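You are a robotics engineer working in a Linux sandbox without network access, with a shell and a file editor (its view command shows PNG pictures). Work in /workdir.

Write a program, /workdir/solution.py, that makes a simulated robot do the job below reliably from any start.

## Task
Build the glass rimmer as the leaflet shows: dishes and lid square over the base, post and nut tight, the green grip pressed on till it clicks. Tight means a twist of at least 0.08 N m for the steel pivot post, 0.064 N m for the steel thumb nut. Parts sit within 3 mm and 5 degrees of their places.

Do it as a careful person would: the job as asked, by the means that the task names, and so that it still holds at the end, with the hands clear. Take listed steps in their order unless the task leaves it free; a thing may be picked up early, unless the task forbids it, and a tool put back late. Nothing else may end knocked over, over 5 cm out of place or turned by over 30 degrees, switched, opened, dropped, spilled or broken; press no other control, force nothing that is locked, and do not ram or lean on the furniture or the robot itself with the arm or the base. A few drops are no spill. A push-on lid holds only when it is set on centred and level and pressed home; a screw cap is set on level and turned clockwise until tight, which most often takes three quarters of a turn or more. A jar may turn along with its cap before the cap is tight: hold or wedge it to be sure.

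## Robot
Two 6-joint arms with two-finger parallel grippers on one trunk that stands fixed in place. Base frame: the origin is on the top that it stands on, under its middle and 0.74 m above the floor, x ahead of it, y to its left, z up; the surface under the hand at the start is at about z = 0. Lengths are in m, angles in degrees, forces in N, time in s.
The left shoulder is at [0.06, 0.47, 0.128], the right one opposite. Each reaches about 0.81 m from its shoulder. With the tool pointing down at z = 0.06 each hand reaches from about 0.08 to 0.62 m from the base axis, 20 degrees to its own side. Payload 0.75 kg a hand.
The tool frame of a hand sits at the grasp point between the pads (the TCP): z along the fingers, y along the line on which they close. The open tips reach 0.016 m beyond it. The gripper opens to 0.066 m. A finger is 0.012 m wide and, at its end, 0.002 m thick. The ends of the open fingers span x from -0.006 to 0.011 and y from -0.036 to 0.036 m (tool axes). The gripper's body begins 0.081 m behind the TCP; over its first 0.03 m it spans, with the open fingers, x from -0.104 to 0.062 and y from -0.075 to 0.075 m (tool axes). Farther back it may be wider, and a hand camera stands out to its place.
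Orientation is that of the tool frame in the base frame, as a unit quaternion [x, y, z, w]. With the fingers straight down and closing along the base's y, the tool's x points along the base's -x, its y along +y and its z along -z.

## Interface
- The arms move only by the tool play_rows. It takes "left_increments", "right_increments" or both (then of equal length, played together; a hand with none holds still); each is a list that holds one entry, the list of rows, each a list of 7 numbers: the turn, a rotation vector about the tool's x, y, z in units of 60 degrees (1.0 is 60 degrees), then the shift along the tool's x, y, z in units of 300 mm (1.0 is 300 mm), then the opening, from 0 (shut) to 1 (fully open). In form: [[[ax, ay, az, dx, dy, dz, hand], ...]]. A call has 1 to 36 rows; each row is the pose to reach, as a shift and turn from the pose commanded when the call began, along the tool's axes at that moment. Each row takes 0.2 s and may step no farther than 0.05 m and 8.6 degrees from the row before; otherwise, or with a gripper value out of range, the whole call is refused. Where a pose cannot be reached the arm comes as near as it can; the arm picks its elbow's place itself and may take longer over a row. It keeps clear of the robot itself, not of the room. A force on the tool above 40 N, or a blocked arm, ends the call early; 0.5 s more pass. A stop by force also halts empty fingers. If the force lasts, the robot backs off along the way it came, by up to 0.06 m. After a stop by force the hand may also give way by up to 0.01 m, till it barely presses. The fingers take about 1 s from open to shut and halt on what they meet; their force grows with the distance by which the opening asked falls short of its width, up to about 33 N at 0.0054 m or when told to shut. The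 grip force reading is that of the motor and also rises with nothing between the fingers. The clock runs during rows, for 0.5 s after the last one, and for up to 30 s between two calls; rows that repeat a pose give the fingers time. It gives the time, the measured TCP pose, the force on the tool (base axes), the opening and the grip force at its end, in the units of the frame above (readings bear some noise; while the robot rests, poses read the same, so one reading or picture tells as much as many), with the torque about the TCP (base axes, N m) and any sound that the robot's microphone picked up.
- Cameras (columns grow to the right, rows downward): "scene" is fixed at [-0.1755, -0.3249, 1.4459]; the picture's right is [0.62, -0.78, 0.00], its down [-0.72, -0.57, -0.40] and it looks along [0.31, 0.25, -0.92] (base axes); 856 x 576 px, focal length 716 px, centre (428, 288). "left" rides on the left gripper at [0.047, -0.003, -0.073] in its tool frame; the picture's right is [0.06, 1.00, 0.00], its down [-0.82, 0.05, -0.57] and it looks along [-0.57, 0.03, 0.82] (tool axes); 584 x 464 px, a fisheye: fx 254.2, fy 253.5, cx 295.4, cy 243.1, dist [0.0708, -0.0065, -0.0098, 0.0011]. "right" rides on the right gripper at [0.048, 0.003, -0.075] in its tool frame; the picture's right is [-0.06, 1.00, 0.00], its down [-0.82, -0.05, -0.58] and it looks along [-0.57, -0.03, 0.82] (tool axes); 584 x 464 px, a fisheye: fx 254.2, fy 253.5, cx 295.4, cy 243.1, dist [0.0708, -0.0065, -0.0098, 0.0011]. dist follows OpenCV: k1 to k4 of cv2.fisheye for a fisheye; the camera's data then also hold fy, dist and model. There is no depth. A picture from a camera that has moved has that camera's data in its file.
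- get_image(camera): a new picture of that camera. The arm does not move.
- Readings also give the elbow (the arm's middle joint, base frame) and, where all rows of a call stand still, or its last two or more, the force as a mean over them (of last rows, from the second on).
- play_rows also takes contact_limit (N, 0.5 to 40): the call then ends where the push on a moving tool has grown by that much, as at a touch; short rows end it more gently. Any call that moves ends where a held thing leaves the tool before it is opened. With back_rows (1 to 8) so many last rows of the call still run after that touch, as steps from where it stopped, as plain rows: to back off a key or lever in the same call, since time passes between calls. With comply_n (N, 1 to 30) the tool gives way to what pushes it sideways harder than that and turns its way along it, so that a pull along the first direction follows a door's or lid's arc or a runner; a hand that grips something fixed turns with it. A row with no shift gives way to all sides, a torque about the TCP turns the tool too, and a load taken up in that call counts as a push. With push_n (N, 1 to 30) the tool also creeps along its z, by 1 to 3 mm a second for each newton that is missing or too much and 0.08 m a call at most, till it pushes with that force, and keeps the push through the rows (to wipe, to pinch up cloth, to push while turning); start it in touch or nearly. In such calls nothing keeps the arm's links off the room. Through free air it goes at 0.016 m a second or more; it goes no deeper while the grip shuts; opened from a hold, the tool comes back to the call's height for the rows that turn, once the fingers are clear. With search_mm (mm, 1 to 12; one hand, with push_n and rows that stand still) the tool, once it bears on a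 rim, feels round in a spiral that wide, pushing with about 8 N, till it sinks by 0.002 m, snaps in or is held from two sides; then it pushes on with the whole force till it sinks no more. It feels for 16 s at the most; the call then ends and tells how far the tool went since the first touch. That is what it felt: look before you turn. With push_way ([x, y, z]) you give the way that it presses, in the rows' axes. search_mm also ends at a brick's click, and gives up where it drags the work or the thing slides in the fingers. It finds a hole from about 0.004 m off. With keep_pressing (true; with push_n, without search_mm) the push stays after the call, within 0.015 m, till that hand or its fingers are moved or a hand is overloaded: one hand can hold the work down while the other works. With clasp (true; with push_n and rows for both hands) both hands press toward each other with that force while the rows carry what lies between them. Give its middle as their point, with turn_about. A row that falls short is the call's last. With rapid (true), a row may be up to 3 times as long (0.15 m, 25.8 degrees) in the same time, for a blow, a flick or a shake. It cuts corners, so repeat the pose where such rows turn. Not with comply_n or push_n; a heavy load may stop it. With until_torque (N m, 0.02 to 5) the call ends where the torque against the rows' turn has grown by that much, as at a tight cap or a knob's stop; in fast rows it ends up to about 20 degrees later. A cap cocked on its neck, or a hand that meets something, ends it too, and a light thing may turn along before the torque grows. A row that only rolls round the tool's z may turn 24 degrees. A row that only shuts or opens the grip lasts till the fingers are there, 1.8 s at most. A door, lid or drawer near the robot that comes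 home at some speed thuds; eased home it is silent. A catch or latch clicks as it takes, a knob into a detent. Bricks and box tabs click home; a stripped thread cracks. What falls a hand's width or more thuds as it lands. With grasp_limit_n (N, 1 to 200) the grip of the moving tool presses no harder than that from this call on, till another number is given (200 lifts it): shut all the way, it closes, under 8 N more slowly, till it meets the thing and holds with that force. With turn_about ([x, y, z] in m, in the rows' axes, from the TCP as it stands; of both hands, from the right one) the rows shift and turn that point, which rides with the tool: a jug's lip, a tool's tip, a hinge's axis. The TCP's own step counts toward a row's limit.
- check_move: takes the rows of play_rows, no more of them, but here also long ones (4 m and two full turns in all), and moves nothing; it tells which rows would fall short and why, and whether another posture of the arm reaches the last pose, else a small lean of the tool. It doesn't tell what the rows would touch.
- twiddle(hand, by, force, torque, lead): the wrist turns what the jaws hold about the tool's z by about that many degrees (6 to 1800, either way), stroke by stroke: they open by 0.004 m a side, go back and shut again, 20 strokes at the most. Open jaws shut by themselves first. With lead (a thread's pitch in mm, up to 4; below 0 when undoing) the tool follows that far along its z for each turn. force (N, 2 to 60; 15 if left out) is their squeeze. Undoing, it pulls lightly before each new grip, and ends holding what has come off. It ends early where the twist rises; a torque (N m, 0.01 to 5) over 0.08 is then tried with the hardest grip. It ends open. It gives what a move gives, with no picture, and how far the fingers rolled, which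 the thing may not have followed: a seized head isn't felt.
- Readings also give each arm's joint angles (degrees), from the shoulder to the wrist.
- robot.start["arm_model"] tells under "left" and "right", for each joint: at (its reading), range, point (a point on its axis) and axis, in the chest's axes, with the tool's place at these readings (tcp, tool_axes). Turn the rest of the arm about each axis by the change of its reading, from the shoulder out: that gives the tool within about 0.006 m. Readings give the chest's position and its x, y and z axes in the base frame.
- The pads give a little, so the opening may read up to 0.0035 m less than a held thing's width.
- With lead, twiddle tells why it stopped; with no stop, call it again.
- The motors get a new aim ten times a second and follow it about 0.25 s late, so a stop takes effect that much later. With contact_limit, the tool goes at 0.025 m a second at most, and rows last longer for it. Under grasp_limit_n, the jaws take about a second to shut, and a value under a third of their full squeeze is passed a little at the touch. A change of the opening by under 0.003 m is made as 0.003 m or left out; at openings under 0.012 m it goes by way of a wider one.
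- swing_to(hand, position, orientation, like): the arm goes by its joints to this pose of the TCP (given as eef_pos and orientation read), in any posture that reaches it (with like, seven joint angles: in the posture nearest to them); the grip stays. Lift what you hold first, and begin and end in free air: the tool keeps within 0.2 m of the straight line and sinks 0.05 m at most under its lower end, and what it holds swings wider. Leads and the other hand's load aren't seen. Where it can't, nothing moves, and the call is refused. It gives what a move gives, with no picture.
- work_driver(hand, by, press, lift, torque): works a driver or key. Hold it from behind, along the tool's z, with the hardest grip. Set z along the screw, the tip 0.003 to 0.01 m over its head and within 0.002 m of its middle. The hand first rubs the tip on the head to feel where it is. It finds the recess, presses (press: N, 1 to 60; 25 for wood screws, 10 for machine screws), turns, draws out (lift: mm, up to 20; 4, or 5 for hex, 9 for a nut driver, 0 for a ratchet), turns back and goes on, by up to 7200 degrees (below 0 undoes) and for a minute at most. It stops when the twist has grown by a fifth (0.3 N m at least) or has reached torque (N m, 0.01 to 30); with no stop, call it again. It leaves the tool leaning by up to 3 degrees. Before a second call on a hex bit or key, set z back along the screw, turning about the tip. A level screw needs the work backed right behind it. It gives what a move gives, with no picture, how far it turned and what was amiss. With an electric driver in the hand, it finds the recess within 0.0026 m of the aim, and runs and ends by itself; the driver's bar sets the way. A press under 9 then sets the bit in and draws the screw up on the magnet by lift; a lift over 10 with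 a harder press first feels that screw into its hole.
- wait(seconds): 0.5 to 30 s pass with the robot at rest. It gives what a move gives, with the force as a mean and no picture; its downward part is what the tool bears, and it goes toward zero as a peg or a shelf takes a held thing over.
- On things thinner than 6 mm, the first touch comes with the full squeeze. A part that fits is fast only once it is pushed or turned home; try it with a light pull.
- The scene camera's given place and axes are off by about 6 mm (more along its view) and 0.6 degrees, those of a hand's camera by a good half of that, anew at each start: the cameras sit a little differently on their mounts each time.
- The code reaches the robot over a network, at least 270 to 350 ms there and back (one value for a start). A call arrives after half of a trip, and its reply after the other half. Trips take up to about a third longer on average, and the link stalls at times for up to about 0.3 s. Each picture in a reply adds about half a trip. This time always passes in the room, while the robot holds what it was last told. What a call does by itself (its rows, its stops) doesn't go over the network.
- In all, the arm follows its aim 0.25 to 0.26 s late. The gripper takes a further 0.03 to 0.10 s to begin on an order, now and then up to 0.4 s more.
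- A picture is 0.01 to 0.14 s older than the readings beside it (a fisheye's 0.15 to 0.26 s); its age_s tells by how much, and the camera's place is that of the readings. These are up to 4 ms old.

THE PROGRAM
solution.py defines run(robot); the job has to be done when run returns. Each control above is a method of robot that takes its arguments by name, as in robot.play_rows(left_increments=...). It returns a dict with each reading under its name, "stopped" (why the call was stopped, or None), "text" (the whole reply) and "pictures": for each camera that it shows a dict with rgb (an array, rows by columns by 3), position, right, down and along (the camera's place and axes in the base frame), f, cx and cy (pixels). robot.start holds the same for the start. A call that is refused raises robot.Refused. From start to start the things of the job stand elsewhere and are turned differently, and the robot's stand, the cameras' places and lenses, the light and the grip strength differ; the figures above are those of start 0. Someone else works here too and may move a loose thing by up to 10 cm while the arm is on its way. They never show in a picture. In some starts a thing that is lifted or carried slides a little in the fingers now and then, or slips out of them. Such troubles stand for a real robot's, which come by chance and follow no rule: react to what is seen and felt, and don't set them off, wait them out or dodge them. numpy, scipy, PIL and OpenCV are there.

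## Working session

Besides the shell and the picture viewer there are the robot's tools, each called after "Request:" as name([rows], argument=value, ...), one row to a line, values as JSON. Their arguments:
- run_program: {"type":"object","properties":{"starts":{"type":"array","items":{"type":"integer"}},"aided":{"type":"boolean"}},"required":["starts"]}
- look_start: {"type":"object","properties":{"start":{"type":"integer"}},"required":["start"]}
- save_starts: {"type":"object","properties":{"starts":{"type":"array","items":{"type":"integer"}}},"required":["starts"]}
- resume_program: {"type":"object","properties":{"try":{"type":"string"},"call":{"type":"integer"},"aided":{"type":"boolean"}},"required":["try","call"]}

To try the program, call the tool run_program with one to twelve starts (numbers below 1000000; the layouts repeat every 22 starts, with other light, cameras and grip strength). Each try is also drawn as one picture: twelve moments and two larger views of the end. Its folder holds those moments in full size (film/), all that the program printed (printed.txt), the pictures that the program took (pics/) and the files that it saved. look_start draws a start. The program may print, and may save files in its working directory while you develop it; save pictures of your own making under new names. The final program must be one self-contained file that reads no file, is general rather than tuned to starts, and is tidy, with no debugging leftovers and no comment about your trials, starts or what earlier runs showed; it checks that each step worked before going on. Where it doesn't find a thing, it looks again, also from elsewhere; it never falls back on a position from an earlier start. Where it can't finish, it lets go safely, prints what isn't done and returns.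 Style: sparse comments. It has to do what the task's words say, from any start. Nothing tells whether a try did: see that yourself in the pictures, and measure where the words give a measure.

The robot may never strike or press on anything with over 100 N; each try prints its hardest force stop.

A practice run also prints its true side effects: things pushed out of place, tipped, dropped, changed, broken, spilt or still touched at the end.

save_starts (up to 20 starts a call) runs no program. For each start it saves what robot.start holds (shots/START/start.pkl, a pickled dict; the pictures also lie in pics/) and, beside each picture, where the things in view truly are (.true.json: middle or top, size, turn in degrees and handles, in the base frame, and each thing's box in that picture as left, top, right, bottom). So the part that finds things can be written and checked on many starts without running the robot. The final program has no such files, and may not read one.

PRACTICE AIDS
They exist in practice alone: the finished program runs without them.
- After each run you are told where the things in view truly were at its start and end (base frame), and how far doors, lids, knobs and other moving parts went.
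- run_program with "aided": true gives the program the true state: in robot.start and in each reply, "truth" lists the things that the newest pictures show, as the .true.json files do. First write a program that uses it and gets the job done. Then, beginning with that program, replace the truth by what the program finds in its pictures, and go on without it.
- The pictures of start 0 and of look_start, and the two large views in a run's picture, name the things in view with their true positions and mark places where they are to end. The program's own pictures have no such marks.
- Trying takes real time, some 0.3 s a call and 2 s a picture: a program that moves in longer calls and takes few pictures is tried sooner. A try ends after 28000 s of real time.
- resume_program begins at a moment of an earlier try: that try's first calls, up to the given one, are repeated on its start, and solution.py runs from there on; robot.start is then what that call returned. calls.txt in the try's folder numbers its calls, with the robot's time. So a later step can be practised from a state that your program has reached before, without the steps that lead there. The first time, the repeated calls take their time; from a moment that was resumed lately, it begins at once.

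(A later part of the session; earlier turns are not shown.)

```bash
cd /workdir && cat src/f_find.py src/g_plan.py
```

```text
# ---------------------------------------------------------------- finding parts in a picture

GOOD, FAIR = 0.47, 0.42


def search(shot, shape, T, doubt, blockers=(), starts=2):
    """Tries the shape all over the range of doubt round T and refines the best guesses."""
    spread, axes = np.linalg.eigh(doubt[:3, :3])
    pixel = norm(T[:3, 3] - shot.pose[:3, 3]) / shot.focal[0]
    reach = np.clip(3 * np.sqrt(spread), 1e-5, 0.03)
    step = max(2.5 * pixel, (reach.prod() / 250) ** (1 / 3))
    moves = lattice(*[(r, step) if r > step / 2 else (0, 1) for r in reach]) @ axes.T
    support = sweep(shot, shape, T, np.pad(moves, ((0, 0), (0, 3))), float(np.clip(round(0.7 * step / pixel), 2, 5)), blockers)
    fits = []
    for _ in range(starts):
        i = support.argmax()
        if support[i] >= 0:
            fits.append(refine(shot, shape, shifted(T, moves[i]), doubt, T, blockers, 2, (2.5, 1.4, 0.8)))
            support[np.linalg.norm(moves - moves[i], axis=1) < max(1.5 * step, 6 * pixel)] = -1
    fit = max(fits, key=lambda f: f.worth)
    if shape.lug and doubt[5, 5] > (2 * DEG) ** 2:
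        spins = lattice((min(np.pi, 3 * doubt[5, 5] ** 0.5), 2 * DEG)) * fit.pose[:3, 2]
        best = spins[sweep(shot, shape.lug, fit.pose, np.c_[0 * spins, spins], 2, blockers).argmax()]
        fits = fit, refine(shot, shape, nudged(fit.pose, np.r_[0, 0, 0, best]), doubt, T, blockers, 2, (2.5, 1.4, 0.8))
        fit = max(fits, key=lambda f: f.worth)
    fit = refine(shot, shape, fit.pose, doubt, T, blockers, 1.2)
    return refine(shot, shape, fit.pose, doubt, T, blockers)


def likeliest(shot, shape, poses, blockers):
    def support(T):
        keep, rows, uv, normal = visible_edges(shot, shape, T, blockers)
        return keep.any() and edge_support(shot, uv[keep], normal[keep], 2) @ rows[keep, 6] / (rows[keep, 6].sum() + 10)
    return max(poses, key=support)


def has_colour(shot, part, T):
    uv = shot.project(apply(T, part.core))
    uv = uv[shot.sees(uv)]
    if len(uv) < 6:
        return False
    r, g, b = np.median(sample(shot.rgb, uv), axis=0) + 4.0
    usual = np.median(shot.rgb[::8, ::8].mean(2)[shot.hidden[::8, ::8] == 0]) + 4
    values = np.log(r / g), np.log(g / b), (r + g + b) / 3 / usual
    return all(low <= v <= high for v, (low, high) in zip(values, COLOURS[part.colour]))


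def round_spots(shot, z, radii, step, blur):
    """Pixels at the middles of round outlines of these radii, seen as from straight above level z."""
    eye = shot.pose[:3, 3]
    reach = 1.3 * (eye[2] - z) + radii[-1]
    x, y = (np.arange(max(low, c - reach), min(high, c + reach), step) for c, (low, high) in zip(eye, AREA))
    if min(len(x), len(y)) < 20:
        return []
    uv = shot.project(np.stack(np.broadcast_arrays(x[:, None], y[None], z), -1))
    flat, seen = sample(shot.smooth(0.6), uv), cv2.erode(shot.sees(uv).astype(np.float32), np.ones((3, 3)))
    slope = cv2.Sobel(flat, -1, 0, 1, scale=0.25) + 1j * cv2.Sobel(flat, -1, 1, 0, scale=0.25)
    field = (slope ** 2).sum(2)
    field *= seen / (np.abs(field) + 80)
    n = int((radii[-1] + 2 * blur) / step)
    offset = np.arange(-n, n + 1)[:, None] + 1j * np.arange(-n, n + 1)
    gather = lambda image, kernel: cv2.filter2D(image.astype(np.float32), -1, kernel.astype(np.float32), borderType=0)
    best = np.zeros(seen.shape, np.float32)
    for radius in radii:
        ring = np.exp(-0.5 * ((np.abs(offset) * step - radius) / blur) ** 2)
        ring /= ring.sum()
        twice = ring * np.exp(2j * np.angle(offset))
        along = gather(field.real, twice.real) + gather(field.imag, twice.imag)
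        best = np.maximum(best, along / np.maximum(gather(seen, ring), 0.75))
    peaks = (best > 0.1) & (best == ndimage.maximum_filter(best, int(1.2 * radii[0] / step)))
    return list(uv[peaks][np.argsort(-best[peaks])][:14])


def postures(part):
    """The ways in which a part may lie: flat, leaning on something, on its side or on its head."""
    leans = [] if not part.small else [(90, 24)] if part.kind == "post" else [(28, 8), (52, 10), (88, 12)]
    leans += [(180, 1)] * (part.kind in ("nut", "grip"))
    return [np.eye(3)] + [rot(heading(2 * np.pi * k / n) * tilt * DEG) for tilt, n in leans for k in range(n)]


def recognise(shot, part, uv, ground, blockers=(), thorough=False):
    """Credible fits of the part with its middle at about that pixel, the best first."""
    def resting(R):
        lift = part.middle[2] * abs(R[2, 2]) + 0.9 * part.radius * norm(R[:2, 2])
        return frame(R, shot.on_level(uv, ground - 0.005 * norm(R[:2, 2]) + lift) - R @ part.middle)

    def best_shift(T):
        moves = np.pad(lattice((0.005, 0.0017), (0.005, 0.0017)), ((0, 0), (0, 4)))
        support = sweep(shot, part.shape, T, moves, 1.5, blockers)
        return support.max(), shifted(T, moves[support.argmax(), :3])

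    def fitted(T, tilt):
        return search(shot, part.shape, T, doubts(0.003, 0.005, tilt, 2 if part.eyed else tilt), blockers, 1)

    def credible(fit):
        closed = not part.small or closure(shot, part.shape, fit.pose, blockers) > (0.17 if part.kind == "post" else 0.24)
        return fit.score > GOOD and fit.seen > 0.55 and closed and has_colour(shot, part, fit.pose)

    flat, *others = map(resting, postures(part))
    if not has_colour(shot, part, flat):
        return []
    fits = [fitted(best_shift(flat)[1], 2.5 * DEG)]
    fits[0].worth += 0.04
    if thorough or not credible(fits[0]):
        fits += [fitted(T, 9 * DEG) for _, T in sorted(map(best_shift, others), key=lambda t: -t[0])[:5 if thorough else 2]]
    return sorted(filter(credible, fits), key=lambda f: -f.worth)


# ---------------------------------------------------------------- keeping clear

FINGER = np.array([(0.003, 0.002, 0.012, 0.004), (0.002, 0.005, 0.001, 0.007), (0, 0.01, -0.018, 0.013),
                   (-0.003, 0.016, -0.05, 0.021)])
BODY = np.array([(0.048, 0, -0.085, 0.022), (0, 0.058, -0.097, 0.02), (0, -0.058, -0.097, 0.02), (0, 0.025, -0.1, 0.025),
                 (0, -0.025, -0.1, 0.025), (-0.05, 0, -0.11, 0.028), (-0.097, 0, -0.115, 0.032), (0, 0, -0.15, 0.045),
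                 (0, 0, -0.2, 0.045)])
ARM_FOOT = np.array([(0, 0, z, 0.068) for z in (0.03, 0.08, 0.13)]
                    + [(*(heading(a) * 0.095), 0.01) for a in np.arange(24) * 15 * DEG])


def placed(T, balls):
    return np.c_[apply(T, balls[:, :3]), balls[:, 3]]


def hand_balls(width):
    finger = FINGER + (0, width / 2, 0, 0)
    return np.vstack([BODY, finger, finger * (1, -1, 1, 1)])


def apart(a, b):
    return float((cdist(a[:, :3], b[:, :3]) - a[:, 3:] - b[:, 3]).min())


def room(balls):
    """Distance to the side wall, the back wall, the leaflet's stand and the robot's own pole."""
    x, y, z, r = balls.T
    leaflet = np.maximum(0.88 * (0.51 + 0.55 * z - x), 0.15 - y)
    return float((np.min([AREA[1][1] - y, 0.67 - x, leaflet, np.hypot(x, y) - 0.045], axis=0) - r).min())


class Planner:
    """Chooses poses and ways that keep the hands and their loads clear of everything."""

    def __init__(self, arms, parts):
        self.arms, self.parts = arms, parts

    def obstacles(self, arm, ignore=(), margin=0.0):
        balls = [placed(upright(a.chain.points[0] * (1, 1, 0)), ARM_FOOT) for a in self.arms]
        balls += [placed(p.pose, p.balls) + (0, 0, 0, margin) for p in self.parts if not p.lost and p not in ignore]
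        return np.vstack(balls)

    def clearance(self, arm, q, obstacles, width, load=None):
        T = arm.tool(q)
        hand = placed(T, hand_balls(width))
        floor = (hand[:len(BODY), 2] - BODY[:, 3]).min() - 0.012
        reach = heading(q[0] * arm.chain.axes[0][2]) * np.sin(q[1]) + EZ * np.cos(q[1])
        balls = np.vstack([hand, np.r_[arm.chain.points[1] + 0.3 * reach, 0.05]] + ([] if load is None else [placed(T, load)]))
        return min(floor, room(balls), apart(balls, obstacles))

    def strain(self, arm, T, obstacles, width, load=None):
        """How awkward a pose is. Infinite if it is out of reach or touches something."""
        q = arm.solve(T)
        free = -1 if q is None else self.clearance(arm, q, obstacles, width, load)
        if free < 0:
            return np.inf
        beyond = lambda value, limit, scale: max(0, (value - limit * DEG) / (scale * DEG)) ** 2
        joints = beyond(abs(q[5]), 130, 30) + beyond(q[2], 125, 20) + beyond(-q[2], -45, 20) + beyond(-q[4], -35, 15)
        lean = np.pi - tilt_of(T)
        return 3 * max(0, 1 - free / 0.02) ** 2 + (lean / (30 * DEG)) ** 2 + joints + 3 * norm(T[:3, 3] - arm.chain.points[0])

    def near(self, point):
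        return [a for a in self.arms if norm((point - a.chain.points[0])[:2]) < 0.66]

    def hub(self, arm):
        return down((0.32, 0.3 * arm.sign, 0.21))

    def route(self, arm, goal):
        """Poses that lead up, across and down to the goal, no higher than need be."""
        held = arm.held
        load = placed(held.hold, held.balls) if held else None
        balls = np.vstack([hand_balls(arm.width)] + ([load] if held else []))
        obstacles = self.obstacles(arm, [held], 0.015)

        def raised(T, level):
            for U in (T, down(T[:3, 3], hand_yaw(T))):
                U = shifted(U, EZ * max(0, level - (placed(U, balls) @ (0, 0, 1, -1)).min()))
                if arm.solve(U) is not None:
                    return U
            return T

        def least(poses):
            legs = [arm.line(b, 0.4, begin=arm.solve(a)) for a, b in zip(poses, poses[1:])]
            return min(self.clearance(arm, q, obstacles, arm.width, load) for leg in legs for q in leg)

        best, hub = (-np.inf, [goal]), self.hub(arm)[:3, 3]
        for level in (0.055, 0.095, 0.14)[2 * self.parts[1].lost:]:
            a, b = raised(arm.tool(), level), raised(goal, level)
            for way in ([a, b], [a] + [raised(down(hub, hand_yaw(T)), level) for T in (a, b)] + [b])[:1 + (level > 0.1)]:
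                if all(arm.solve(T) is not None for T in way):
                    best = max(best, (least(way), way + [goal]), key=lambda option: option[0])
                    if best[0] > -0.002:
                        return best[1]
        return best[1]

    def viewpoint(self, part, yaw=None, arms=None):
        """An arm and a pose from which its camera sees the part from close by."""
        point, options = apply(part.pose, part.middle), []
        height = max(point[2] + (0.06 if part.small else 0.085), (placed(part.pose, part.balls) @ (0, 0, 1, 1)).max() + 0.04)
        for arm in arms or self.near(point):
            obstacles = self.obstacles(arm, margin=0.01)
            wanted = hand_yaw(arm.tool()) if yaw is None else yaw
            for turn, lean, up in product(np.arange(-5, 7) * 30 * DEG, (0, -20 * DEG, 20 * DEG), (0, 0.05)):
                T = down(point, wanted + turn, lean) @ frame(None, (0.01, 0, point[2] - height - up))
                cost = self.strain(arm, T, obstacles, FULL) + (0.3 if yaw is None else 2) * turn ** 2 + 20 * up
                options.append((cost, arm, T))
        return cheapest(options, f"no view of the {part.name}")

    def grasp(self, part):
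        """An arm and a way for it to take the part, if at all possible one in which it can be fitted."""
        options = []
        for arm in self.near(part.pose[:3, 3]):
            obstacles = self.obstacles(arm, [part] + [p for p in self.parts if p.fitted and on_axis(part, self.parts[0])])
            for way in grasps(part):
                cost = way.cost + self.strain(arm, way.tool(part), obstacles, way.opening)
                if cost < np.inf:
                    options.append((cost + self.strain(arm, way.tool(part, 0.05), obstacles, way.opening), arm, way))
        return cheapest(options, f"no way to take the {part.name}")

    def rest(self, arm):
        """A tool pose that sets the held part on a free place: upright if the hand can do that, else on its side."""
        part, options = arm.held, []
        obstacles, load = self.obstacles(arm, [part], 0.012), placed(part.hold, part.balls)
        level = np.arctan2(-part.hold[0, 2], -part.hold[2, 2])
        for yaw, tip in product(np.arange(12) * 30 * DEG, (0, 1, -1) if part.small else (0,)):
            T = down((0, 0, 0), yaw, level + tip * np.pi / 2)
            pose = T @ part.hold
            for x, y in product((0.44, 0.4, 0.48, 0.3, 0.2), (0, 0.05, 0.1, -0.08)) if T[2, 2] < -0.2 else ():
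                at = np.array([x, y * arm.sign, 0.0005])
                U = shifted(T, at - (pose[0, 3], pose[1, 3], lowest(part, pose)))
                facing = pose[:3, 2 if tip else 0] @ unit(arm.chain.points[0] - at)
                cost = 30 * abs(tip) + 3 * (1 - facing) * bool(tip or part.eyed) + 6 * abs(y)
                options.append((cost + self.strain(arm, U, obstacles, 0.045, load), U))
        return cheapest(options, f"no place to set the {part.name} down")[0]

    def drag(self, base, goal):
        """An arm and a way to take the base by its wall and slide it to the goal."""
        options = []
        for arm, way in product(self.arms, grasps(base)):
            obstacles, ends = self.obstacles(arm, [base]), (base.pose @ way.local, goal @ way.local)
            cost = sum(self.strain(arm, T, obstacles, way.opening) for T in ends)
            if cost < np.inf:
                hold, begin = inv(way.local), arm.solve(ends[0])
                path = arm.line(ends[1], 1, hold[:3, 3], begin)
                free = min(self.clearance(arm, q, obstacles, 0.01, placed(hold, base.balls)) for q in path[::2])
                options.append((cost + abs(path[-1][5] - begin[5]) + 500 * max(0, 0.01 - free), arm, way))
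        return cheapest(options, "no way to slide the base")

    def prop(self, arm, base):
        """A tool pose with the shut fingers on the base's floor, leaning away from the post."""
        obstacles, options = self.obstacles(arm, [base]), []
        for turn, lean in product(np.arange(5) * 15, (35, 30)):
            T = down(apply(base.pose, (-0.007, 0, 0.007)), yaw_of(base.pose) + np.pi + turn * DEG * arm.sign, -lean * DEG)
            T = T @ frame(None, -TIP)
            options.append((self.strain(arm, T, obstacles, 0) + abs(turn - 45) / 15 + (35 - lean) / 2, T))
        return cheapest(options, "no way to hold the base")[0]


def lowest(part, pose):
    return apply(pose, part.shape.edges[:, :3])[:, 2].min()


def cheapest(options, complaint):
    best = min(options, key=lambda option: option[0], default=(np.inf,))
    if best[0] == np.inf:
        raise Trouble(complaint)
    return best[1:]


def on_axis(part, base):
    point = apply(part.pose, PIVOT * part.eyed)
    return norm((point - apply(base.pose, PIVOT))[:2]) < 0.01


class Grasp:
    """The fingers close over a point of the part, which lies so deep between them and is that thick."""

    def __init__(self, point, yaw, bite, thickness, lean=0.0, direct=True):
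        self.local = down(point, yaw, lean) @ frame(None, (-0.002, 0, bite - TIP[2]))
        self.point, self.thickness, self.opening = point, thickness, thickness + 0.018
        self.direct, self.cost = direct, (lean / (20 * DEG)) ** 2 if direct else 30 + abs(lean)

    def tool(self, part, back=0.0):
        T = part.pose @ self.local
        short = lowest(part, part.pose) + 0.001 - apply(T, BLADE[:2])[:, 2].min()
        return T @ frame(None, (0, 0, -back - max(0, short) / max(0.5, -T[2, 2])))


def grasps(part):
    up = part.pose[2, :3]
    round_about = np.arctan2(up[1], up[0]) * part.small + np.arange(24) * 15 * DEG
    walls = lambda r, z, bite, thickness, direct: [
        Grasp(heading(a) * r + EZ * z, a + side, bite, thickness, 0, direct)
        for a in round_about[2:-1] for side in (np.pi / 2, -np.pi / 2)]
    if part.kind == "sponge":
        return walls(0.039, 0.014, 0.0045, 0.026, True)
    if part.eyed:
        ring = [Grasp(PIVOT + EZ * 0.005, np.pi, 0.0035, 2 * EYE)] * (part.kind != "base")
        if part.kind == "lid":
            return ring + [Grasp(EZ * 0.012, a, 0.006, 0.0216, 0, False) for a in round_about]
        return ring + walls(0.0586, part.height - 0.005, 0.008, 0.004, False)
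    z, bite, thickness = WAISTS[part.kind]
    ways = [Grasp(EZ * z, a, bite + 0.003 * abs(np.sin(lean)), thickness, lean, abs(lean) < 21 * DEG)
            for a in round_about for lean in np.arange(-18, 18) * 10 * DEG]
    upward = lambda way: up @ way.local[:3, :3]
    return [w for w in ways if abs(upward(w)[1]) < 0.15 and upward(w)[2] < -np.cos((25 if up[2] > 0.98 else 52) * DEG)]


WAISTS = {"spacer": (0.006, 0.003, 0.026), "nut": (0.0105, 0.004, 0.03), "grip": (0.013, 0.006, 0.028),
          "post": (0.078, 0.009, 0.014)}
```

```bash
cd /workdir && cat src/h_hands.py
```

```text
# ---------------------------------------------------------------- looking, taking and setting down

# Hand places (y mirrored for the right arm) and headings from which the cameras cover the table.
STATIONS = [((0.27, 0.06, 0.18), 0), ((0.36, 0.28, 0.18), -100), ((0.38, 0.3, 0.18), 20), ((0.35, 0.35, 0.18), 140),
            ((0.26, 0.2, 0.18), 160), ((0.42, 0.08, 0.18), -20), ((0.24, 0.08, 0.18), -120)]
NUDGE = doubts(0.008, 0, 0, 9 * DEG)


class Hands:
    """What both arms can do with a loose part."""

    def __init__(self, robot):
        self.robot = robot
        self.arms = [Arm(robot, side) for side in ("left", "right")]
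        self.parts = rimmer_parts()
        self.base, self.post, self.lid = self.parts[0], self.parts[1], self.parts[9]
        self.map, self.plan = Map(self.arms, self.parts), Planner(self.arms, self.parts)
        self.propping = None

    def go(self, arm, goal):
        for T in self.plan.route(arm, goal):
            d = gap(arm.tool(), T)
            if norm(d[:3]) > 0.004 or norm(d[3:]) > 2 * DEG:
                arm.move(T, 0.2 if norm(d[:2]) > 0.05 else 0.1)

    def park(self, arm):
        if norm(gap(arm.tool(), self.plan.hub(arm))[:3]) > 0.03:
            self.go(arm, self.plan.hub(arm))

    def travel(self, arm, goal):
        for other in self.arms:
            if other not in (arm, self.propping):
                self.park(other)
        self.go(arm, goal)

    def blockers(self, part, ignore=()):
        close = lambda p: part.lost or norm((p.pose - part.pose)[:2, 3]) < 0.16
        return [(p.shape, p.pose) for p in self.parts if p is not part and p not in ignore and not p.lost and close(p)]

    def track(self, shot, part):
        """Corrects the map by the part's outline, the base's with all that is on it. False if it isn't near its place."""
        members = [part] + [p for p in self.parts if p.fitted and part is self.base]
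        whole = Shape()
        whole.lug = part.shape.lug
        for member in members:
            whole.join(member.shape, inv(part.pose) @ member.pose)
        blockers, doubt = self.blockers(part, members), self.map.doubt(shot.arm, part)
        fit = search(shot, whole, part.pose, doubt, blockers)
        if fit.score < GOOD or fit.worth < fit.score - 0.03:
            wider = search(shot, whole, part.pose, doubt + NUDGE, blockers)
            if wider.score > max(GOOD, fit.score + 0.04) and wider.seen > 0.25:
                self.map.loosen(part, NUDGE)
                fit = wider
        if fit.score < FAIR:
            return False
        if len(members) == 1:
            self.map.absorb(shot, part, fit)
        else:
            self.track_each(shot, members, inv(shot.pose) @ fit.pose @ inv(part.pose))
        return True

    def track_each(self, shot, members, to_camera):
        for part, seen in [(p, to_camera @ p.pose) for p in members]:
            fit = search(shot, part.shape, shot.pose @ seen, self.map.own_doubt(part), self.blockers(part), 1)
            part.seen = fit.score > FAIR or has_colour(shot, part, fit.pose)
            if fit.score > FAIR and part.kind != "spacer":
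                self.map.absorb(shot, part, fit)

    def refit(self, shot):
        """Finds how the held part lies in the fingers, in which it may have slid."""
        part, tool = shot.arm.held, shot.arm.tool()
        axes = lever(part.pose[:3, 3] - apply(tool, TIP)) @ np.kron(np.eye(2), tool[:3, :3])
        firm, slid = (search(shot, part.shape, part.pose, axes @ np.diag(np.square(d)) @ axes.T, self.blockers(part))
                      for d in ((0.001, 0.0004, 0.001, 0.01, 0.02, 0.02), (0.004, 0.001, 0.004, 0.04, 0.15, 0.1)))
        fit = slid if slid.score > firm.score + 0.04 else firm
        if fit.score > FAIR:
            part.pose, part.hold = fit.pose, inv(tool) @ fit.pose
        elif fit.score < 0.25 or not has_colour(shot, part, part.pose):
            self.lose(shot.arm)

    def look(self, arm, part=None, refit=True):
        """Takes a picture, and follows what is held and that part in it."""
        shot = self.map.shoot(arm)
        if arm.held and arm.width < 0.001:
            self.lose(arm)
        if arm.held and refit and not arm.held.soft:
            self.refit(shot)
        if part and not self.track(shot, part):
            raise Trouble(f"the {part.name} isn't where it was")
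        return shot

    def note(self, shot, part, fit):
        """Enters a newly recognised part in the map."""
        at, flat = fit.pose[:3, 3], tilt_of(fit.pose) < 11 * DEG
        if part is self.base:
            self.map.put(part, upright(at * (1, 1, 0), yaw_of(fit.pose)), doubts(0.03, 0.0002, 0.002, 0.3))
        elif part.small and flat:
            self.map.put(part, upright(at), doubts(0.03, 0.004, 0.5 * DEG, 0.5 * DEG))
        else:
            self.map.put(part, fit.pose, doubts(0.03, 0.004, (6 if part.small else 3) * DEG, 6 * DEG))
        self.map.absorb(shot, part, fit)
        for other in self.parts:
            if other.small and not (other.lost or other.fitted or part.small):
                other.lost = apart(placed(other.pose, other.balls), placed(part.pose, part.balls)) < -0.015

    def scan(self, shot):
        """Searches a picture for all parts whose places aren't known."""
        for small, settings in ((False, (0.026, (0.052, 0.056, 0.06), 0.002, 0.002)), (True, (0.02, (0.012, 0.0145), 0.001, 0.0015))):
            for uv in round_spots(shot, *settings):
                wanted = {p.name: p for p in self.parts if p.small == small and p.lost}
                if wanted and not self.taken(shot, uv, small):
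                    rivals = {self.base.name: self.base, self.lid.name: self.lid} if not small else {}
                    fits = [(fit.worth, fit, p) for p in {**rivals, **wanted}.values()
                            for fit in recognise(shot, p, uv, 0 if p is self.base else 0.008)[:1]]
                    _, fit, part = max(fits, key=lambda f: f[0], default=(0, None, None))
                    if part and part.lost and room(placed(fit.pose, part.balls)) > -0.02:
                        self.note(shot, part, fit)

    def taken(self, shot, uv, small):
        known = [placed(p.pose, p.balls if small else np.array([(0, 0, 0.01, 0.03 * (not p.small))])) for p in self.parts if not p.lost]
        balls = np.vstack(known + [np.zeros(4)])
        miss = np.linalg.norm(np.cross(balls[:, :3] - shot.pose[:3, 3], shot.rays(uv)), axis=1)
        return (miss < balls[:, 3] + 0.005 * small).any()

    def survey(self, arm, station):
        (x, y, z), yaw = station
        arm.open(FULL)
        self.travel(arm, down((x, y * arm.sign, z), yaw * DEG * arm.sign))
        shot = self.map.shoot(arm)
        for part in self.parts:
            if not (part.lost or part.small or part.fitted) and norm((part.pose - shot.pose)[:2, 3]) < 0.2:
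                self.track(shot, part)
        self.scan(shot)

    def find(self, part):
        """Looks from one station after another, beginning near where the part was last seen."""
        last = HOME if part.pose is None else part.pose
        distance = lambda arm, station: norm(np.multiply(station[0][:2], (1, arm.sign)) - last[:2, 3])
        for arm, station in sorted(product(self.arms, STATIONS), key=lambda option: distance(*option)):
            if not part.lost:
                return
            self.survey(arm, station)
        if part.lost:
            raise Trouble(f"the {part.name} is nowhere to be seen")

    def inspect(self, part):
        """Makes sure from close by where and how the part lies, and searches for it if it is gone."""
        for _ in range(4):
            self.find(part)
            arm, T = self.plan.viewpoint(part)
            shot, fits = self.close_up(arm, T, part)
            if part.small and (not fits or tilt_of(fits[0].pose) > 11 * DEG):
                first = shot
                shot, more = self.close_up(*self.plan.viewpoint(part, hand_yaw(T) + np.pi, [arm]), part)
                again = lambda picture, fit: search(picture, part.shape, fit.pose, doubts(0.002, 0.002, 4 * DEG, 4 * DEG), self.blockers(part), 1)
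                both = [(f, again(first, f)) for f in more] + [(again(shot, f), f) for f in fits]
                both = [pair for pair in both if pair[0].score > FAIR]
                merit = lambda pair: pair[0].score + pair[1].score + 0.05 * (tilt_of(pair[0].pose) < 11 * DEG)
                fits = [pair[0] for pair in sorted(both, key=merit, reverse=True)]
            if fits:
                return self.note(shot, part, fits[0])
            part.lost = True
            self.scan(shot)
        raise Trouble(f"the {part.name} can't be made out")

    def close_up(self, arm, T, part):
        arm.open(FULL)
        self.travel(arm, T)
        shot = self.map.shoot(arm)
        uv, ground = shot.project(apply(part.pose, part.middle)), lowest(part, part.pose)
        radii, step = ((0.012, 0.0145), 0.001) if part.small else ((part.radius,), 0.002)
        level = apply(part.pose, part.middle)[2]
        off = lambda spot: norm(shot.on_level(spot, level) - shot.on_level(uv, level))
        for spot in [s for s in round_spots(shot, level, radii, step, 0.002) if off(s) < 0.02][:1] + [uv]:
            fits = recognise(shot, part, spot, ground, self.blockers(part), True)
            if fits:
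                break
        return shot, fits

    def align(self, arm, aim, mark, within=0.001, point=(0, 0, 0)):
        """Takes the tool to a pose that depends on what the camera sees, till it is there."""
        for _ in range(4):
            if norm(gap(arm.tool(), aim())[:3]) > 0.005:
                arm.move(aim(), 0.05)
            arm.settle(aim(), within, point=point)
            self.look(arm, mark)
            miss = apply(aim(), point) - apply(arm.tool(), point)
            if norm(miss[:2]) < 1.4 * within and abs(miss[2]) < 0.002:
                return

    def take(self, arm, part, way, mark=None):
        mark = mark or part
        arm.open(max(way.opening, 0.04))
        self.travel(arm, way.tool(part, 0.05))
        self.look(arm, mark)
        arm.open(way.opening)
        arm.move(way.tool(part, 0.02), 0.06)
        self.look(arm, mark)
        self.align(arm, lambda: way.tool(part), mark)
        arm.shut(6 if part.soft else 200)
        if not way.thickness - (0.012 if part.soft else 0.005) < arm.width < way.thickness + 0.002:
            raise Trouble(f"the fingers missed the {part.name}")
        part.fitted = False
        arm.held, part.hold = part, inv(arm.tool()) @ part.pose
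        part.hold[1, 3] -= apply(part.hold, way.point)[1]

    def pick(self, part):
        """Lifts the part. If it can't be taken the way it is to be fitted, it is first set down elsewhere."""
        for _ in range(4):
            arm, way = self.plan.grasp(part)
            self.take(arm, part, way)
            self.look(arm)
            arm.rise(0.03, 0.04)
            self.look(arm)
            if way.direct:
                return arm
            self.set_down(arm)
            self.inspect(part)
        raise Trouble(f"the {part.name} won't lie so that it can be taken")

    def set_down(self, arm):
        T = self.plan.rest(arm)
        self.travel(arm, shifted(T, EZ * 0.025))
        self.look(arm)
        T = shifted(arm.tool(), -EZ * lowest(arm.held, arm.held.pose))
        arm.push(T, 0.03)
        arm.push(shifted(T, EZ * (T[2, 3] - arm.tool()[2, 3])))
        self.let_go(arm, 0.018)
        self.withdraw(arm)

    def let_go(self, arm, slack):
        part, arm.held = arm.held, None
        self.map.put(part, arm.tool() @ part.hold, doubts(0.002, 0.002, 0.02, 0.04))
        arm.open(arm.width + slack)

    def withdraw(self, arm, by=0.04):
        arm.move(arm.tool() @ frame(None, (0, 0, -by)), 0.06)

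    def lose(self, arm):
        part, arm.held = arm.held, None
        part.pose, part.lost = arm.tool() @ part.hold, True
        raise Trouble(f"the {part.name} is no longer in the fingers")
```

```bash
cd /workdir && cat src/i_job.py src/z_run.py
```

```text
# ---------------------------------------------------------------- the job

HOME = upright((0.282, 0, 0), np.pi)
STUD_TOP, SHOULDER, POST_TOP, PEG_TOP = 0.018, 0.1, 0.1145, 0.118
SHOVE = doubts(0.0012, 0, 0, 0.6 * DEG)


def swivel(part, angle):
    """The doubt of a dish or the lid that may have swung round the post by so much."""
    turn = lever(-part.pose[:3, :3] @ PIVOT)[:, 5:] * angle * part.eyed
    return turn @ turn.T


class Job(Hands):

    def prepare(self):
        """Finds the parts, and each arm's errors from several views of the base."""
        for arm in self.arms:
            if not self.map.fit_mount(arm, self.robot.start["pictures"][arm.side]):
                self.park(arm)
                self.map.fit_mount(arm, arm.picture())
        for arm in self.arms[::-1]:
            self.survey(arm, STATIONS[0])
            for yaw, z in ((50, 0.08), (-45, 0.15), (-125, 0.07)):
                self.find(self.base)
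                yaw *= DEG * arm.sign
                self.travel(arm, down(self.base.pose[:3, 3] + EZ * z - heading(yaw) * 0.04, yaw))
                self.base.lost = not self.track(self.map.shoot(arm), self.base)
            for station in STATIONS[1:5]:
                self.survey(arm, station)

    def centre_base(self):
        """Slides the base to where both arms reach the post well, with its lug towards the robot."""
        for _ in range(4):
            self.inspect(self.base)
            miss = gap(self.base.pose, HOME)
            if norm(miss[:2]) < 0.025 and abs(miss[5]) < 15 * DEG:
                return
            arm, way = self.plan.drag(self.base, HOME)
            self.take(arm, self.base, way)
            arm.move(shifted(HOME @ inv(self.base.hold), EZ * 0.001), 0.06, self.base.hold[:3, 3])
            self.let_go(arm, 0.02)
            arm.rise(0.04)
        raise Trouble("the base won't slide to the middle")

    def place(self, part, z):
        """The part's pose on the rimmer, with its underside at that height."""
        base, yaw = self.base.pose, yaw_of(self.base.pose)
        if part.kind in ("sponge", "grip"):
            at = (self.lid.pose if part.kind == "grip" else base)[:3, 3]
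        else:
            at = apply(self.post.pose, EZ * z) if self.post.fitted else apply(base, PIVOT)
        return upright(np.r_[at[:2], z] - heading(yaw) * ARM_LENGTH * part.eyed, yaw)

    def offset(self, part, z):
        """How far the part's hole is from its place at that height."""
        return apply(part.pose, PIVOT * part.eyed) - apply(self.place(part, z), PIVOT * part.eyed)

    def skew(self, part):
        return wrap(yaw_of(part.pose) - yaw_of(self.base.pose))

    def holding(self, arm, z, turn=0.0):
        """The tool pose that has the held part there, with the camera on the lug's side or so far round."""
        place = self.place(arm.held, z)
        T = place @ inv(arm.held.hold)
        return T if arm.held.eyed else turned(T, EZ * (yaw_of(place) + np.pi + turn - hand_yaw(T)), place[:3, 3])

    def height(self, arm):
        return apply(arm.tool() @ arm.held.hold, PIVOT * arm.held.eyed)[2]

    def view_rimmer(self, arm, z):
        arm.open(FULL)
        self.travel(arm, down(np.r_[apply(self.base.pose, PIVOT)[:2], z], yaw_of(self.base.pose) + np.pi))
        self.map.loosen(self.base, SHOVE)
        return self.look(arm, self.base)

    def bring(self, arm, z, turn=0.0):
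        """Carries the held part over its place and looks for the rimmer there."""
        self.map.loosen(self.base, SHOVE)
        self.travel(arm, self.holding(arm, z, turn))
        self.look(arm, self.base)

    def hover(self, arm, z, within, aside=np.zeros(3)):
        point = apply(arm.held.hold, PIVOT * arm.held.eyed)
        self.align(arm, lambda: shifted(self.holding(arm, z), -aside), self.base, within, point)

    def mate(self, arm, top, within=0.0007, clear=0.0027):
        """Lowers the held part's hole over what ends at that height. If it catches, lifts it and aims anew."""
        drift = np.zeros(3)
        for attempt in range(9):
            aside = drift + heading(attempt * 2.4) * 0.0006 * np.sqrt(max(0, attempt - 1))
            self.hover(arm, top + clear, within, aside)
            before = arm.tool() @ arm.held.hold
            arm.push(shifted(self.holding(arm, top - 0.009), -aside))
            drift = np.clip(0.7 * gap(before, arm.tool() @ arm.held.hold)[:3] * (1, 1, 0), -0.0015, 0.0015)
            self.map.loosen(self.base, SHOVE)
            if self.height(arm) < top - 0.002:
                return
            arm.rise(top + clear - self.height(arm), 0.03)
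        raise Trouble(f"the {arm.held.name} won't go on")

    def fix(self, part, z, slack=0.0005):
        """Checks that the part lies on the rimmer at about that height, and lets it ride with the base."""
        miss, place = self.offset(part, z), self.place(part, z)
        if norm(miss[:2]) > 0.008 or abs(miss[2]) > 0.005:
            raise Trouble(f"the {part.name} doesn't sit in its place")
        pose = turned(place, EZ * self.skew(part) * part.eyed, apply(place, PIVOT))
        self.map.put(part, pose, doubts(0.0003, slack, 0.2 * DEG, 0.2 * DEG) + swivel(part, 1.5 * DEG), fitted=True)

    def check(self, arm, part):
        self.map.loosen(self.base, SHOVE)
        self.look(arm, self.base)
        if not part.seen:
            raise Trouble(f"the {part.name} isn't to be seen in its place")

    def on_rimmer(self, part):
        """Looks whether a part that was last known over its place has stayed there, and notes where."""
        if part.pose is None or norm(self.offset(part, 0)[:2]) > 0.03:
            return False
        part.lost, part.fitted = True, False
        shot = self.view_rimmer(self.arms[part.kind != "spacer"], 0.15)
        blockers = self.blockers(part)
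        heights = {"post": (0.0075, 0.01, 0.013), "nut": (0.101, 0.1045, 0.108), "grip": (0.108, 0.113),
                   "spacer": (part.seat, SHOULDER)}.get(part.kind, (part.seat,))
        guesses = [(self.place(part, z), doubts(0.0015, 0.001, DEG, DEG)) for z in heights]
        if not part.small:
            spins = np.arange(-30, 30) * 6 * DEG if part.eyed else [0]
            poses = [turned(self.place(part, z), EZ * a, apply(self.base.pose, PIVOT))
                     for z in np.arange(part.seat, SHOULDER if part.eyed else 0.02, 0.008) for a in spins]
            guesses.append((likeliest(shot, part.shape, poses, blockers), doubts(0.005, 0.006, 5 * DEG, 4 * DEG)))
        fits = [search(shot, part.shape, T, doubt, blockers) for T, doubt in guesses]
        fits = [fit for fit in fits if fit.score > GOOD and has_colour(shot, part, fit.pose)]
        if fits:
            fit = max(fits, key=lambda f: f.worth)
            self.map.put(part, fit.pose, doubts(0.001, 0.001, DEG, DEG), fitted=True)
        return bool(fits)

    def screw(self, arm, part, tips, thickness, squeeze):
        """Turns the part stroke by stroke with the fingertips at that height, till the fingers slip on it."""
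        def around():
            T = down(self.place(part, tips)[:3, 3], hand_yaw(arm.tool()))
            return T @ frame(None, (-0.0005, 0, -TIP[2]))

        arm.open(thickness + 0.013)
        arm.move(around(), 0.04)
        idle = np.mean([arm.roll(6 * DEG) for _ in range(13)][1:])
        for _ in range(12):
            arm.roll(-150 * DEG - arm.rolled())
            self.map.loosen(self.base, SHOVE)
            self.map.loosen(part, doubts(0, 0.001, 0, 0))
            self.align(arm, around, self.base)
            arm.shut(squeeze)
            if abs(arm.width - thickness + 0.001) > 0.003:
                raise Trouble(f"the fingers missed the {part.name}")
            tight = False
            while arm.rolled() < 100 * DEG and not tight:
                tight = arm.roll(45 * DEG) > idle + 0.06 and np.mean([arm.roll(6 * DEG) for _ in range(9)]) > idle + 0.09
            arm.open(thickness + 0.013)
            if tight:
                self.check(arm, part)
                if part.pose[2, 3] < part.seat + 0.003:
                    return self.fix(part, part.seat)
        raise Trouble(f"the {part.name} doesn't get tight")

    def prop_base(self, arm):
        self.propping = arm
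        self.go(arm, shifted(self.plan.prop(arm, self.base), EZ * 0.06))
        self.look(arm, self.base)
        arm.open(0)
        T = self.plan.prop(arm, self.base)
        arm.move(shifted(T, EZ * 0.012), 0.06)
        arm.push(shifted(T, -EZ * 0.008))
        self.map.loosen(self.base, 3 * SHOVE)

    def free_base(self):
        arm, self.propping = self.propping, None
        if arm:
            arm.rise(0.05)

    def fit_post(self, post, there):
        arm = self.plan.grasp(post)[0]
        self.view_rimmer(arm, 0.14 if there else 0.105)
        if not there:
            arm = self.pick(post)
        self.go(arm, shifted(self.plan.hub(arm), EZ * 0.02))
        self.prop_base(self.arms[arm is self.arms[0]])
        if there:
            self.view_rimmer(arm, 0.14)
        else:
            self.bring(arm, 0.05)
            self.mate(arm, STUD_TOP, 0.001, 0.006)
            self.let_go(arm, 0.012)
        self.fix(post, min(post.pose[2, 3], STUD_TOP - 0.005), 0.002)
        self.check(arm, post)
        self.screw(arm, post, 0.078, 0.014, 200)
        arm.rise(0.06)
        self.park(arm)
        self.free_base()

    def fit_sponge(self, sponge, there):
        arm, sponge.fitted = self.arms[1], False
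        if not there:
            arm = self.pick(sponge)
            obstacles = self.plan.obstacles(arm, [sponge, self.base], 0.01)
            turn, = cheapest([(self.plan.strain(arm, self.holding(arm, sponge.seat, a), obstacles, 0.035), a)
                              for a in np.arange(24) * 15 * DEG], "no way to lay the sponge in")
            self.bring(arm, 0.05, turn)
            self.align(arm, lambda: self.holding(arm, 0.031, turn), self.base)
            arm.move(self.holding(arm, sponge.seat + 0.003, turn), 0.03)
            self.let_go(arm, 0.029 - arm.width)
            arm.rise(0.04)
        self.centre_sponge(arm, sponge)

    def centre_sponge(self, arm, sponge):
        """Spreads the fingers in the sponge's hole till it lies in the middle of the base."""
        for _ in range(5):
            arm.open(FULL)
            self.travel(*self.plan.viewpoint(sponge, arms=[arm]))
            self.map.loosen(sponge, doubts(0.003, 0.002, DEG, 0))
            self.map.loosen(self.base, SHOVE)
            self.track(self.look(arm, sponge), self.base)
            miss = self.offset(sponge, sponge.seat)
            if norm(miss[:2]) < 0.0018 and miss[2] < 0.005:
                return self.fix(sponge, sponge.seat + 0.002, 0.001)
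            obstacles = self.plan.obstacles(arm, [sponge, self.base], 0.003)
            inside = lambda yaw: down(self.base.pose[:3, 3] + EZ * 0.016, yaw) @ frame(None, -TIP)
            across = np.arctan2(miss[1], miss[0]) + np.pi / 2
            yaw, = cheapest([(self.plan.strain(arm, inside(across + a + b), obstacles, 0.04) + 9 * b * b, across + a + b)
                             for a in (0, np.pi) for b in (0, 0.3, -0.3, 0.6, -0.6)], "no way to centre the sponge")
            arm.open(0.02)
            self.travel(arm, shifted(inside(yaw), EZ * 0.03))
            self.align(arm, lambda: inside(yaw), self.base)
            arm.open(0.041)
            arm.open(0.025)
            arm.rise(0.04)
        raise Trouble("the sponge won't lie in the middle")

    def take_again(self, part):
        arm, way = self.plan.grasp(part)
        self.take(arm, part, way, self.base)
        return arm

    def fit_ring(self, part, there):
        """Threads a dish, a spacer or the lid on the post."""
        if there:
            arm = self.take_again(part)
            arm.move(self.holding(arm, self.height(arm) + 0.002), 0.03, apply(part.hold, PIVOT * part.eyed))
        else:
            arm = self.pick(part)
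            self.bring(arm, 0.135)
            self.mate(arm, POST_TOP, 0.0015, 0.0035)
        if self.height(arm) > SHOULDER - 0.003:
            self.mate(arm, SHOULDER)
        if self.height(arm) > part.seat + 0.008:
            arm.push(self.holding(arm, part.seat + 0.005), 0.04)
        self.look(arm, self.base, refit=False)
        arm.push(self.holding(arm, part.seat - 0.001))
        self.let_go(arm, 0.014)
        self.fix(part, part.seat)
        self.square(arm, part)
        arm.rise(0.135 - arm.tool()[2, 3])

    def square(self, arm, part):
        """Swings a dish by its ring till it is over the base."""
        for _ in range(5):
            self.check(arm, part)
            if not part.eyed or abs(self.skew(part)) < 0.7 * DEG:
                return
            arm.shut()
            before, pivot = arm.tool(), apply(part.pose, PIVOT)
            arm.settle(turned(before, -EZ * self.skew(part), pivot), 0.002, 0.003, 0.4 * DEG)
            part.pose = turned(part.pose, EZ * gap(before, arm.tool())[5], pivot)
            self.fix(part, part.seat)
            arm.open(0.043)

    def fit_nut(self, nut, there):
        arm = self.arms[0]
        if there:
            self.view_rimmer(arm, 0.15)
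        else:
            arm = self.pick(nut)
            self.bring(arm, 0.14)
            self.mate(arm, POST_TOP)
            self.let_go(arm, 0.012)
        self.fix(nut, min(nut.pose[2, 3], POST_TOP - 0.0065), 0.002)
        self.check(arm, nut)
        self.screw(arm, nut, nut.seat + 0.008, 0.03, 12)
        arm.rise(0.04)

    def fit_grip(self, grip, there):
        arm = self.take_again(grip) if there else self.pick(grip)
        self.map.loosen(self.lid, swivel(self.lid, DEG))
        if not there:
            self.bring(arm, 0.15)
        for attempt in range(5):
            if attempt or not there:
                self.hover(arm, PEG_TOP + 0.003, 0.0007)
            clicked = arm.feel(18, 3) or self.height(arm) < PEG_TOP - 0.003 and arm.feel(30, 1)
            self.map.loosen(self.lid, swivel(self.lid, 2 * DEG))
            if clicked:
                break
            arm.rise(PEG_TOP + 0.006 - self.height(arm), 0.03)
        else:
            raise Trouble("the grip doesn't click")
        self.let_go(arm, 0.016)
        self.fix(grip, grip.seat, 0.002)
        self.check(arm, grip)
        arm.rise(0.04)

    def fit(self, part):
        if part is self.base:
            self.centre_base()
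        else:
            there = self.on_rimmer(part)
            if not there:
                self.inspect(part)
            steps = {"post": self.fit_post, "sponge": self.fit_sponge, "nut": self.fit_nut, "grip": self.fit_grip}
            steps.get(part.kind, self.fit_ring)(part, there)
        part.done = True

    def recover(self):
        """Gets both hands empty and clear after a step has gone wrong."""
        for arm in self.arms:
            if arm is self.propping:
                continue
            if arm.held is self.base:
                self.let_go(arm, 0.02)
            if arm.held:
                self.set_down(arm)
            arm.open(max(arm.grip * FULL, min(FULL, arm.width + 0.014)))
            self.park(arm)
        self.free_base()

    def build(self):
        if self.base.pose is None:
            self.prepare()
        for part in self.parts:
            for attempt in range(8):
                if part.done:
                    break
                try:
                    if attempt:
                        self.recover()
                    self.fit(part)
                except Trouble as trouble:
                    print(f"{part.name}: {trouble}")
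            if not part.done:
                raise Trouble(f"the {part.name} couldn't be fitted")
        for arm in self.arms:
            self.park(arm)


def run(robot):
    job = Job(robot)
    try:
        job.build()
        print("The rimmer is built.")
    except (Trouble, robot.Refused) as trouble:
        print(f"Stopped: {trouble}. Not done: {', '.join(p.name for p in job.parts if not p.done)}.")
```

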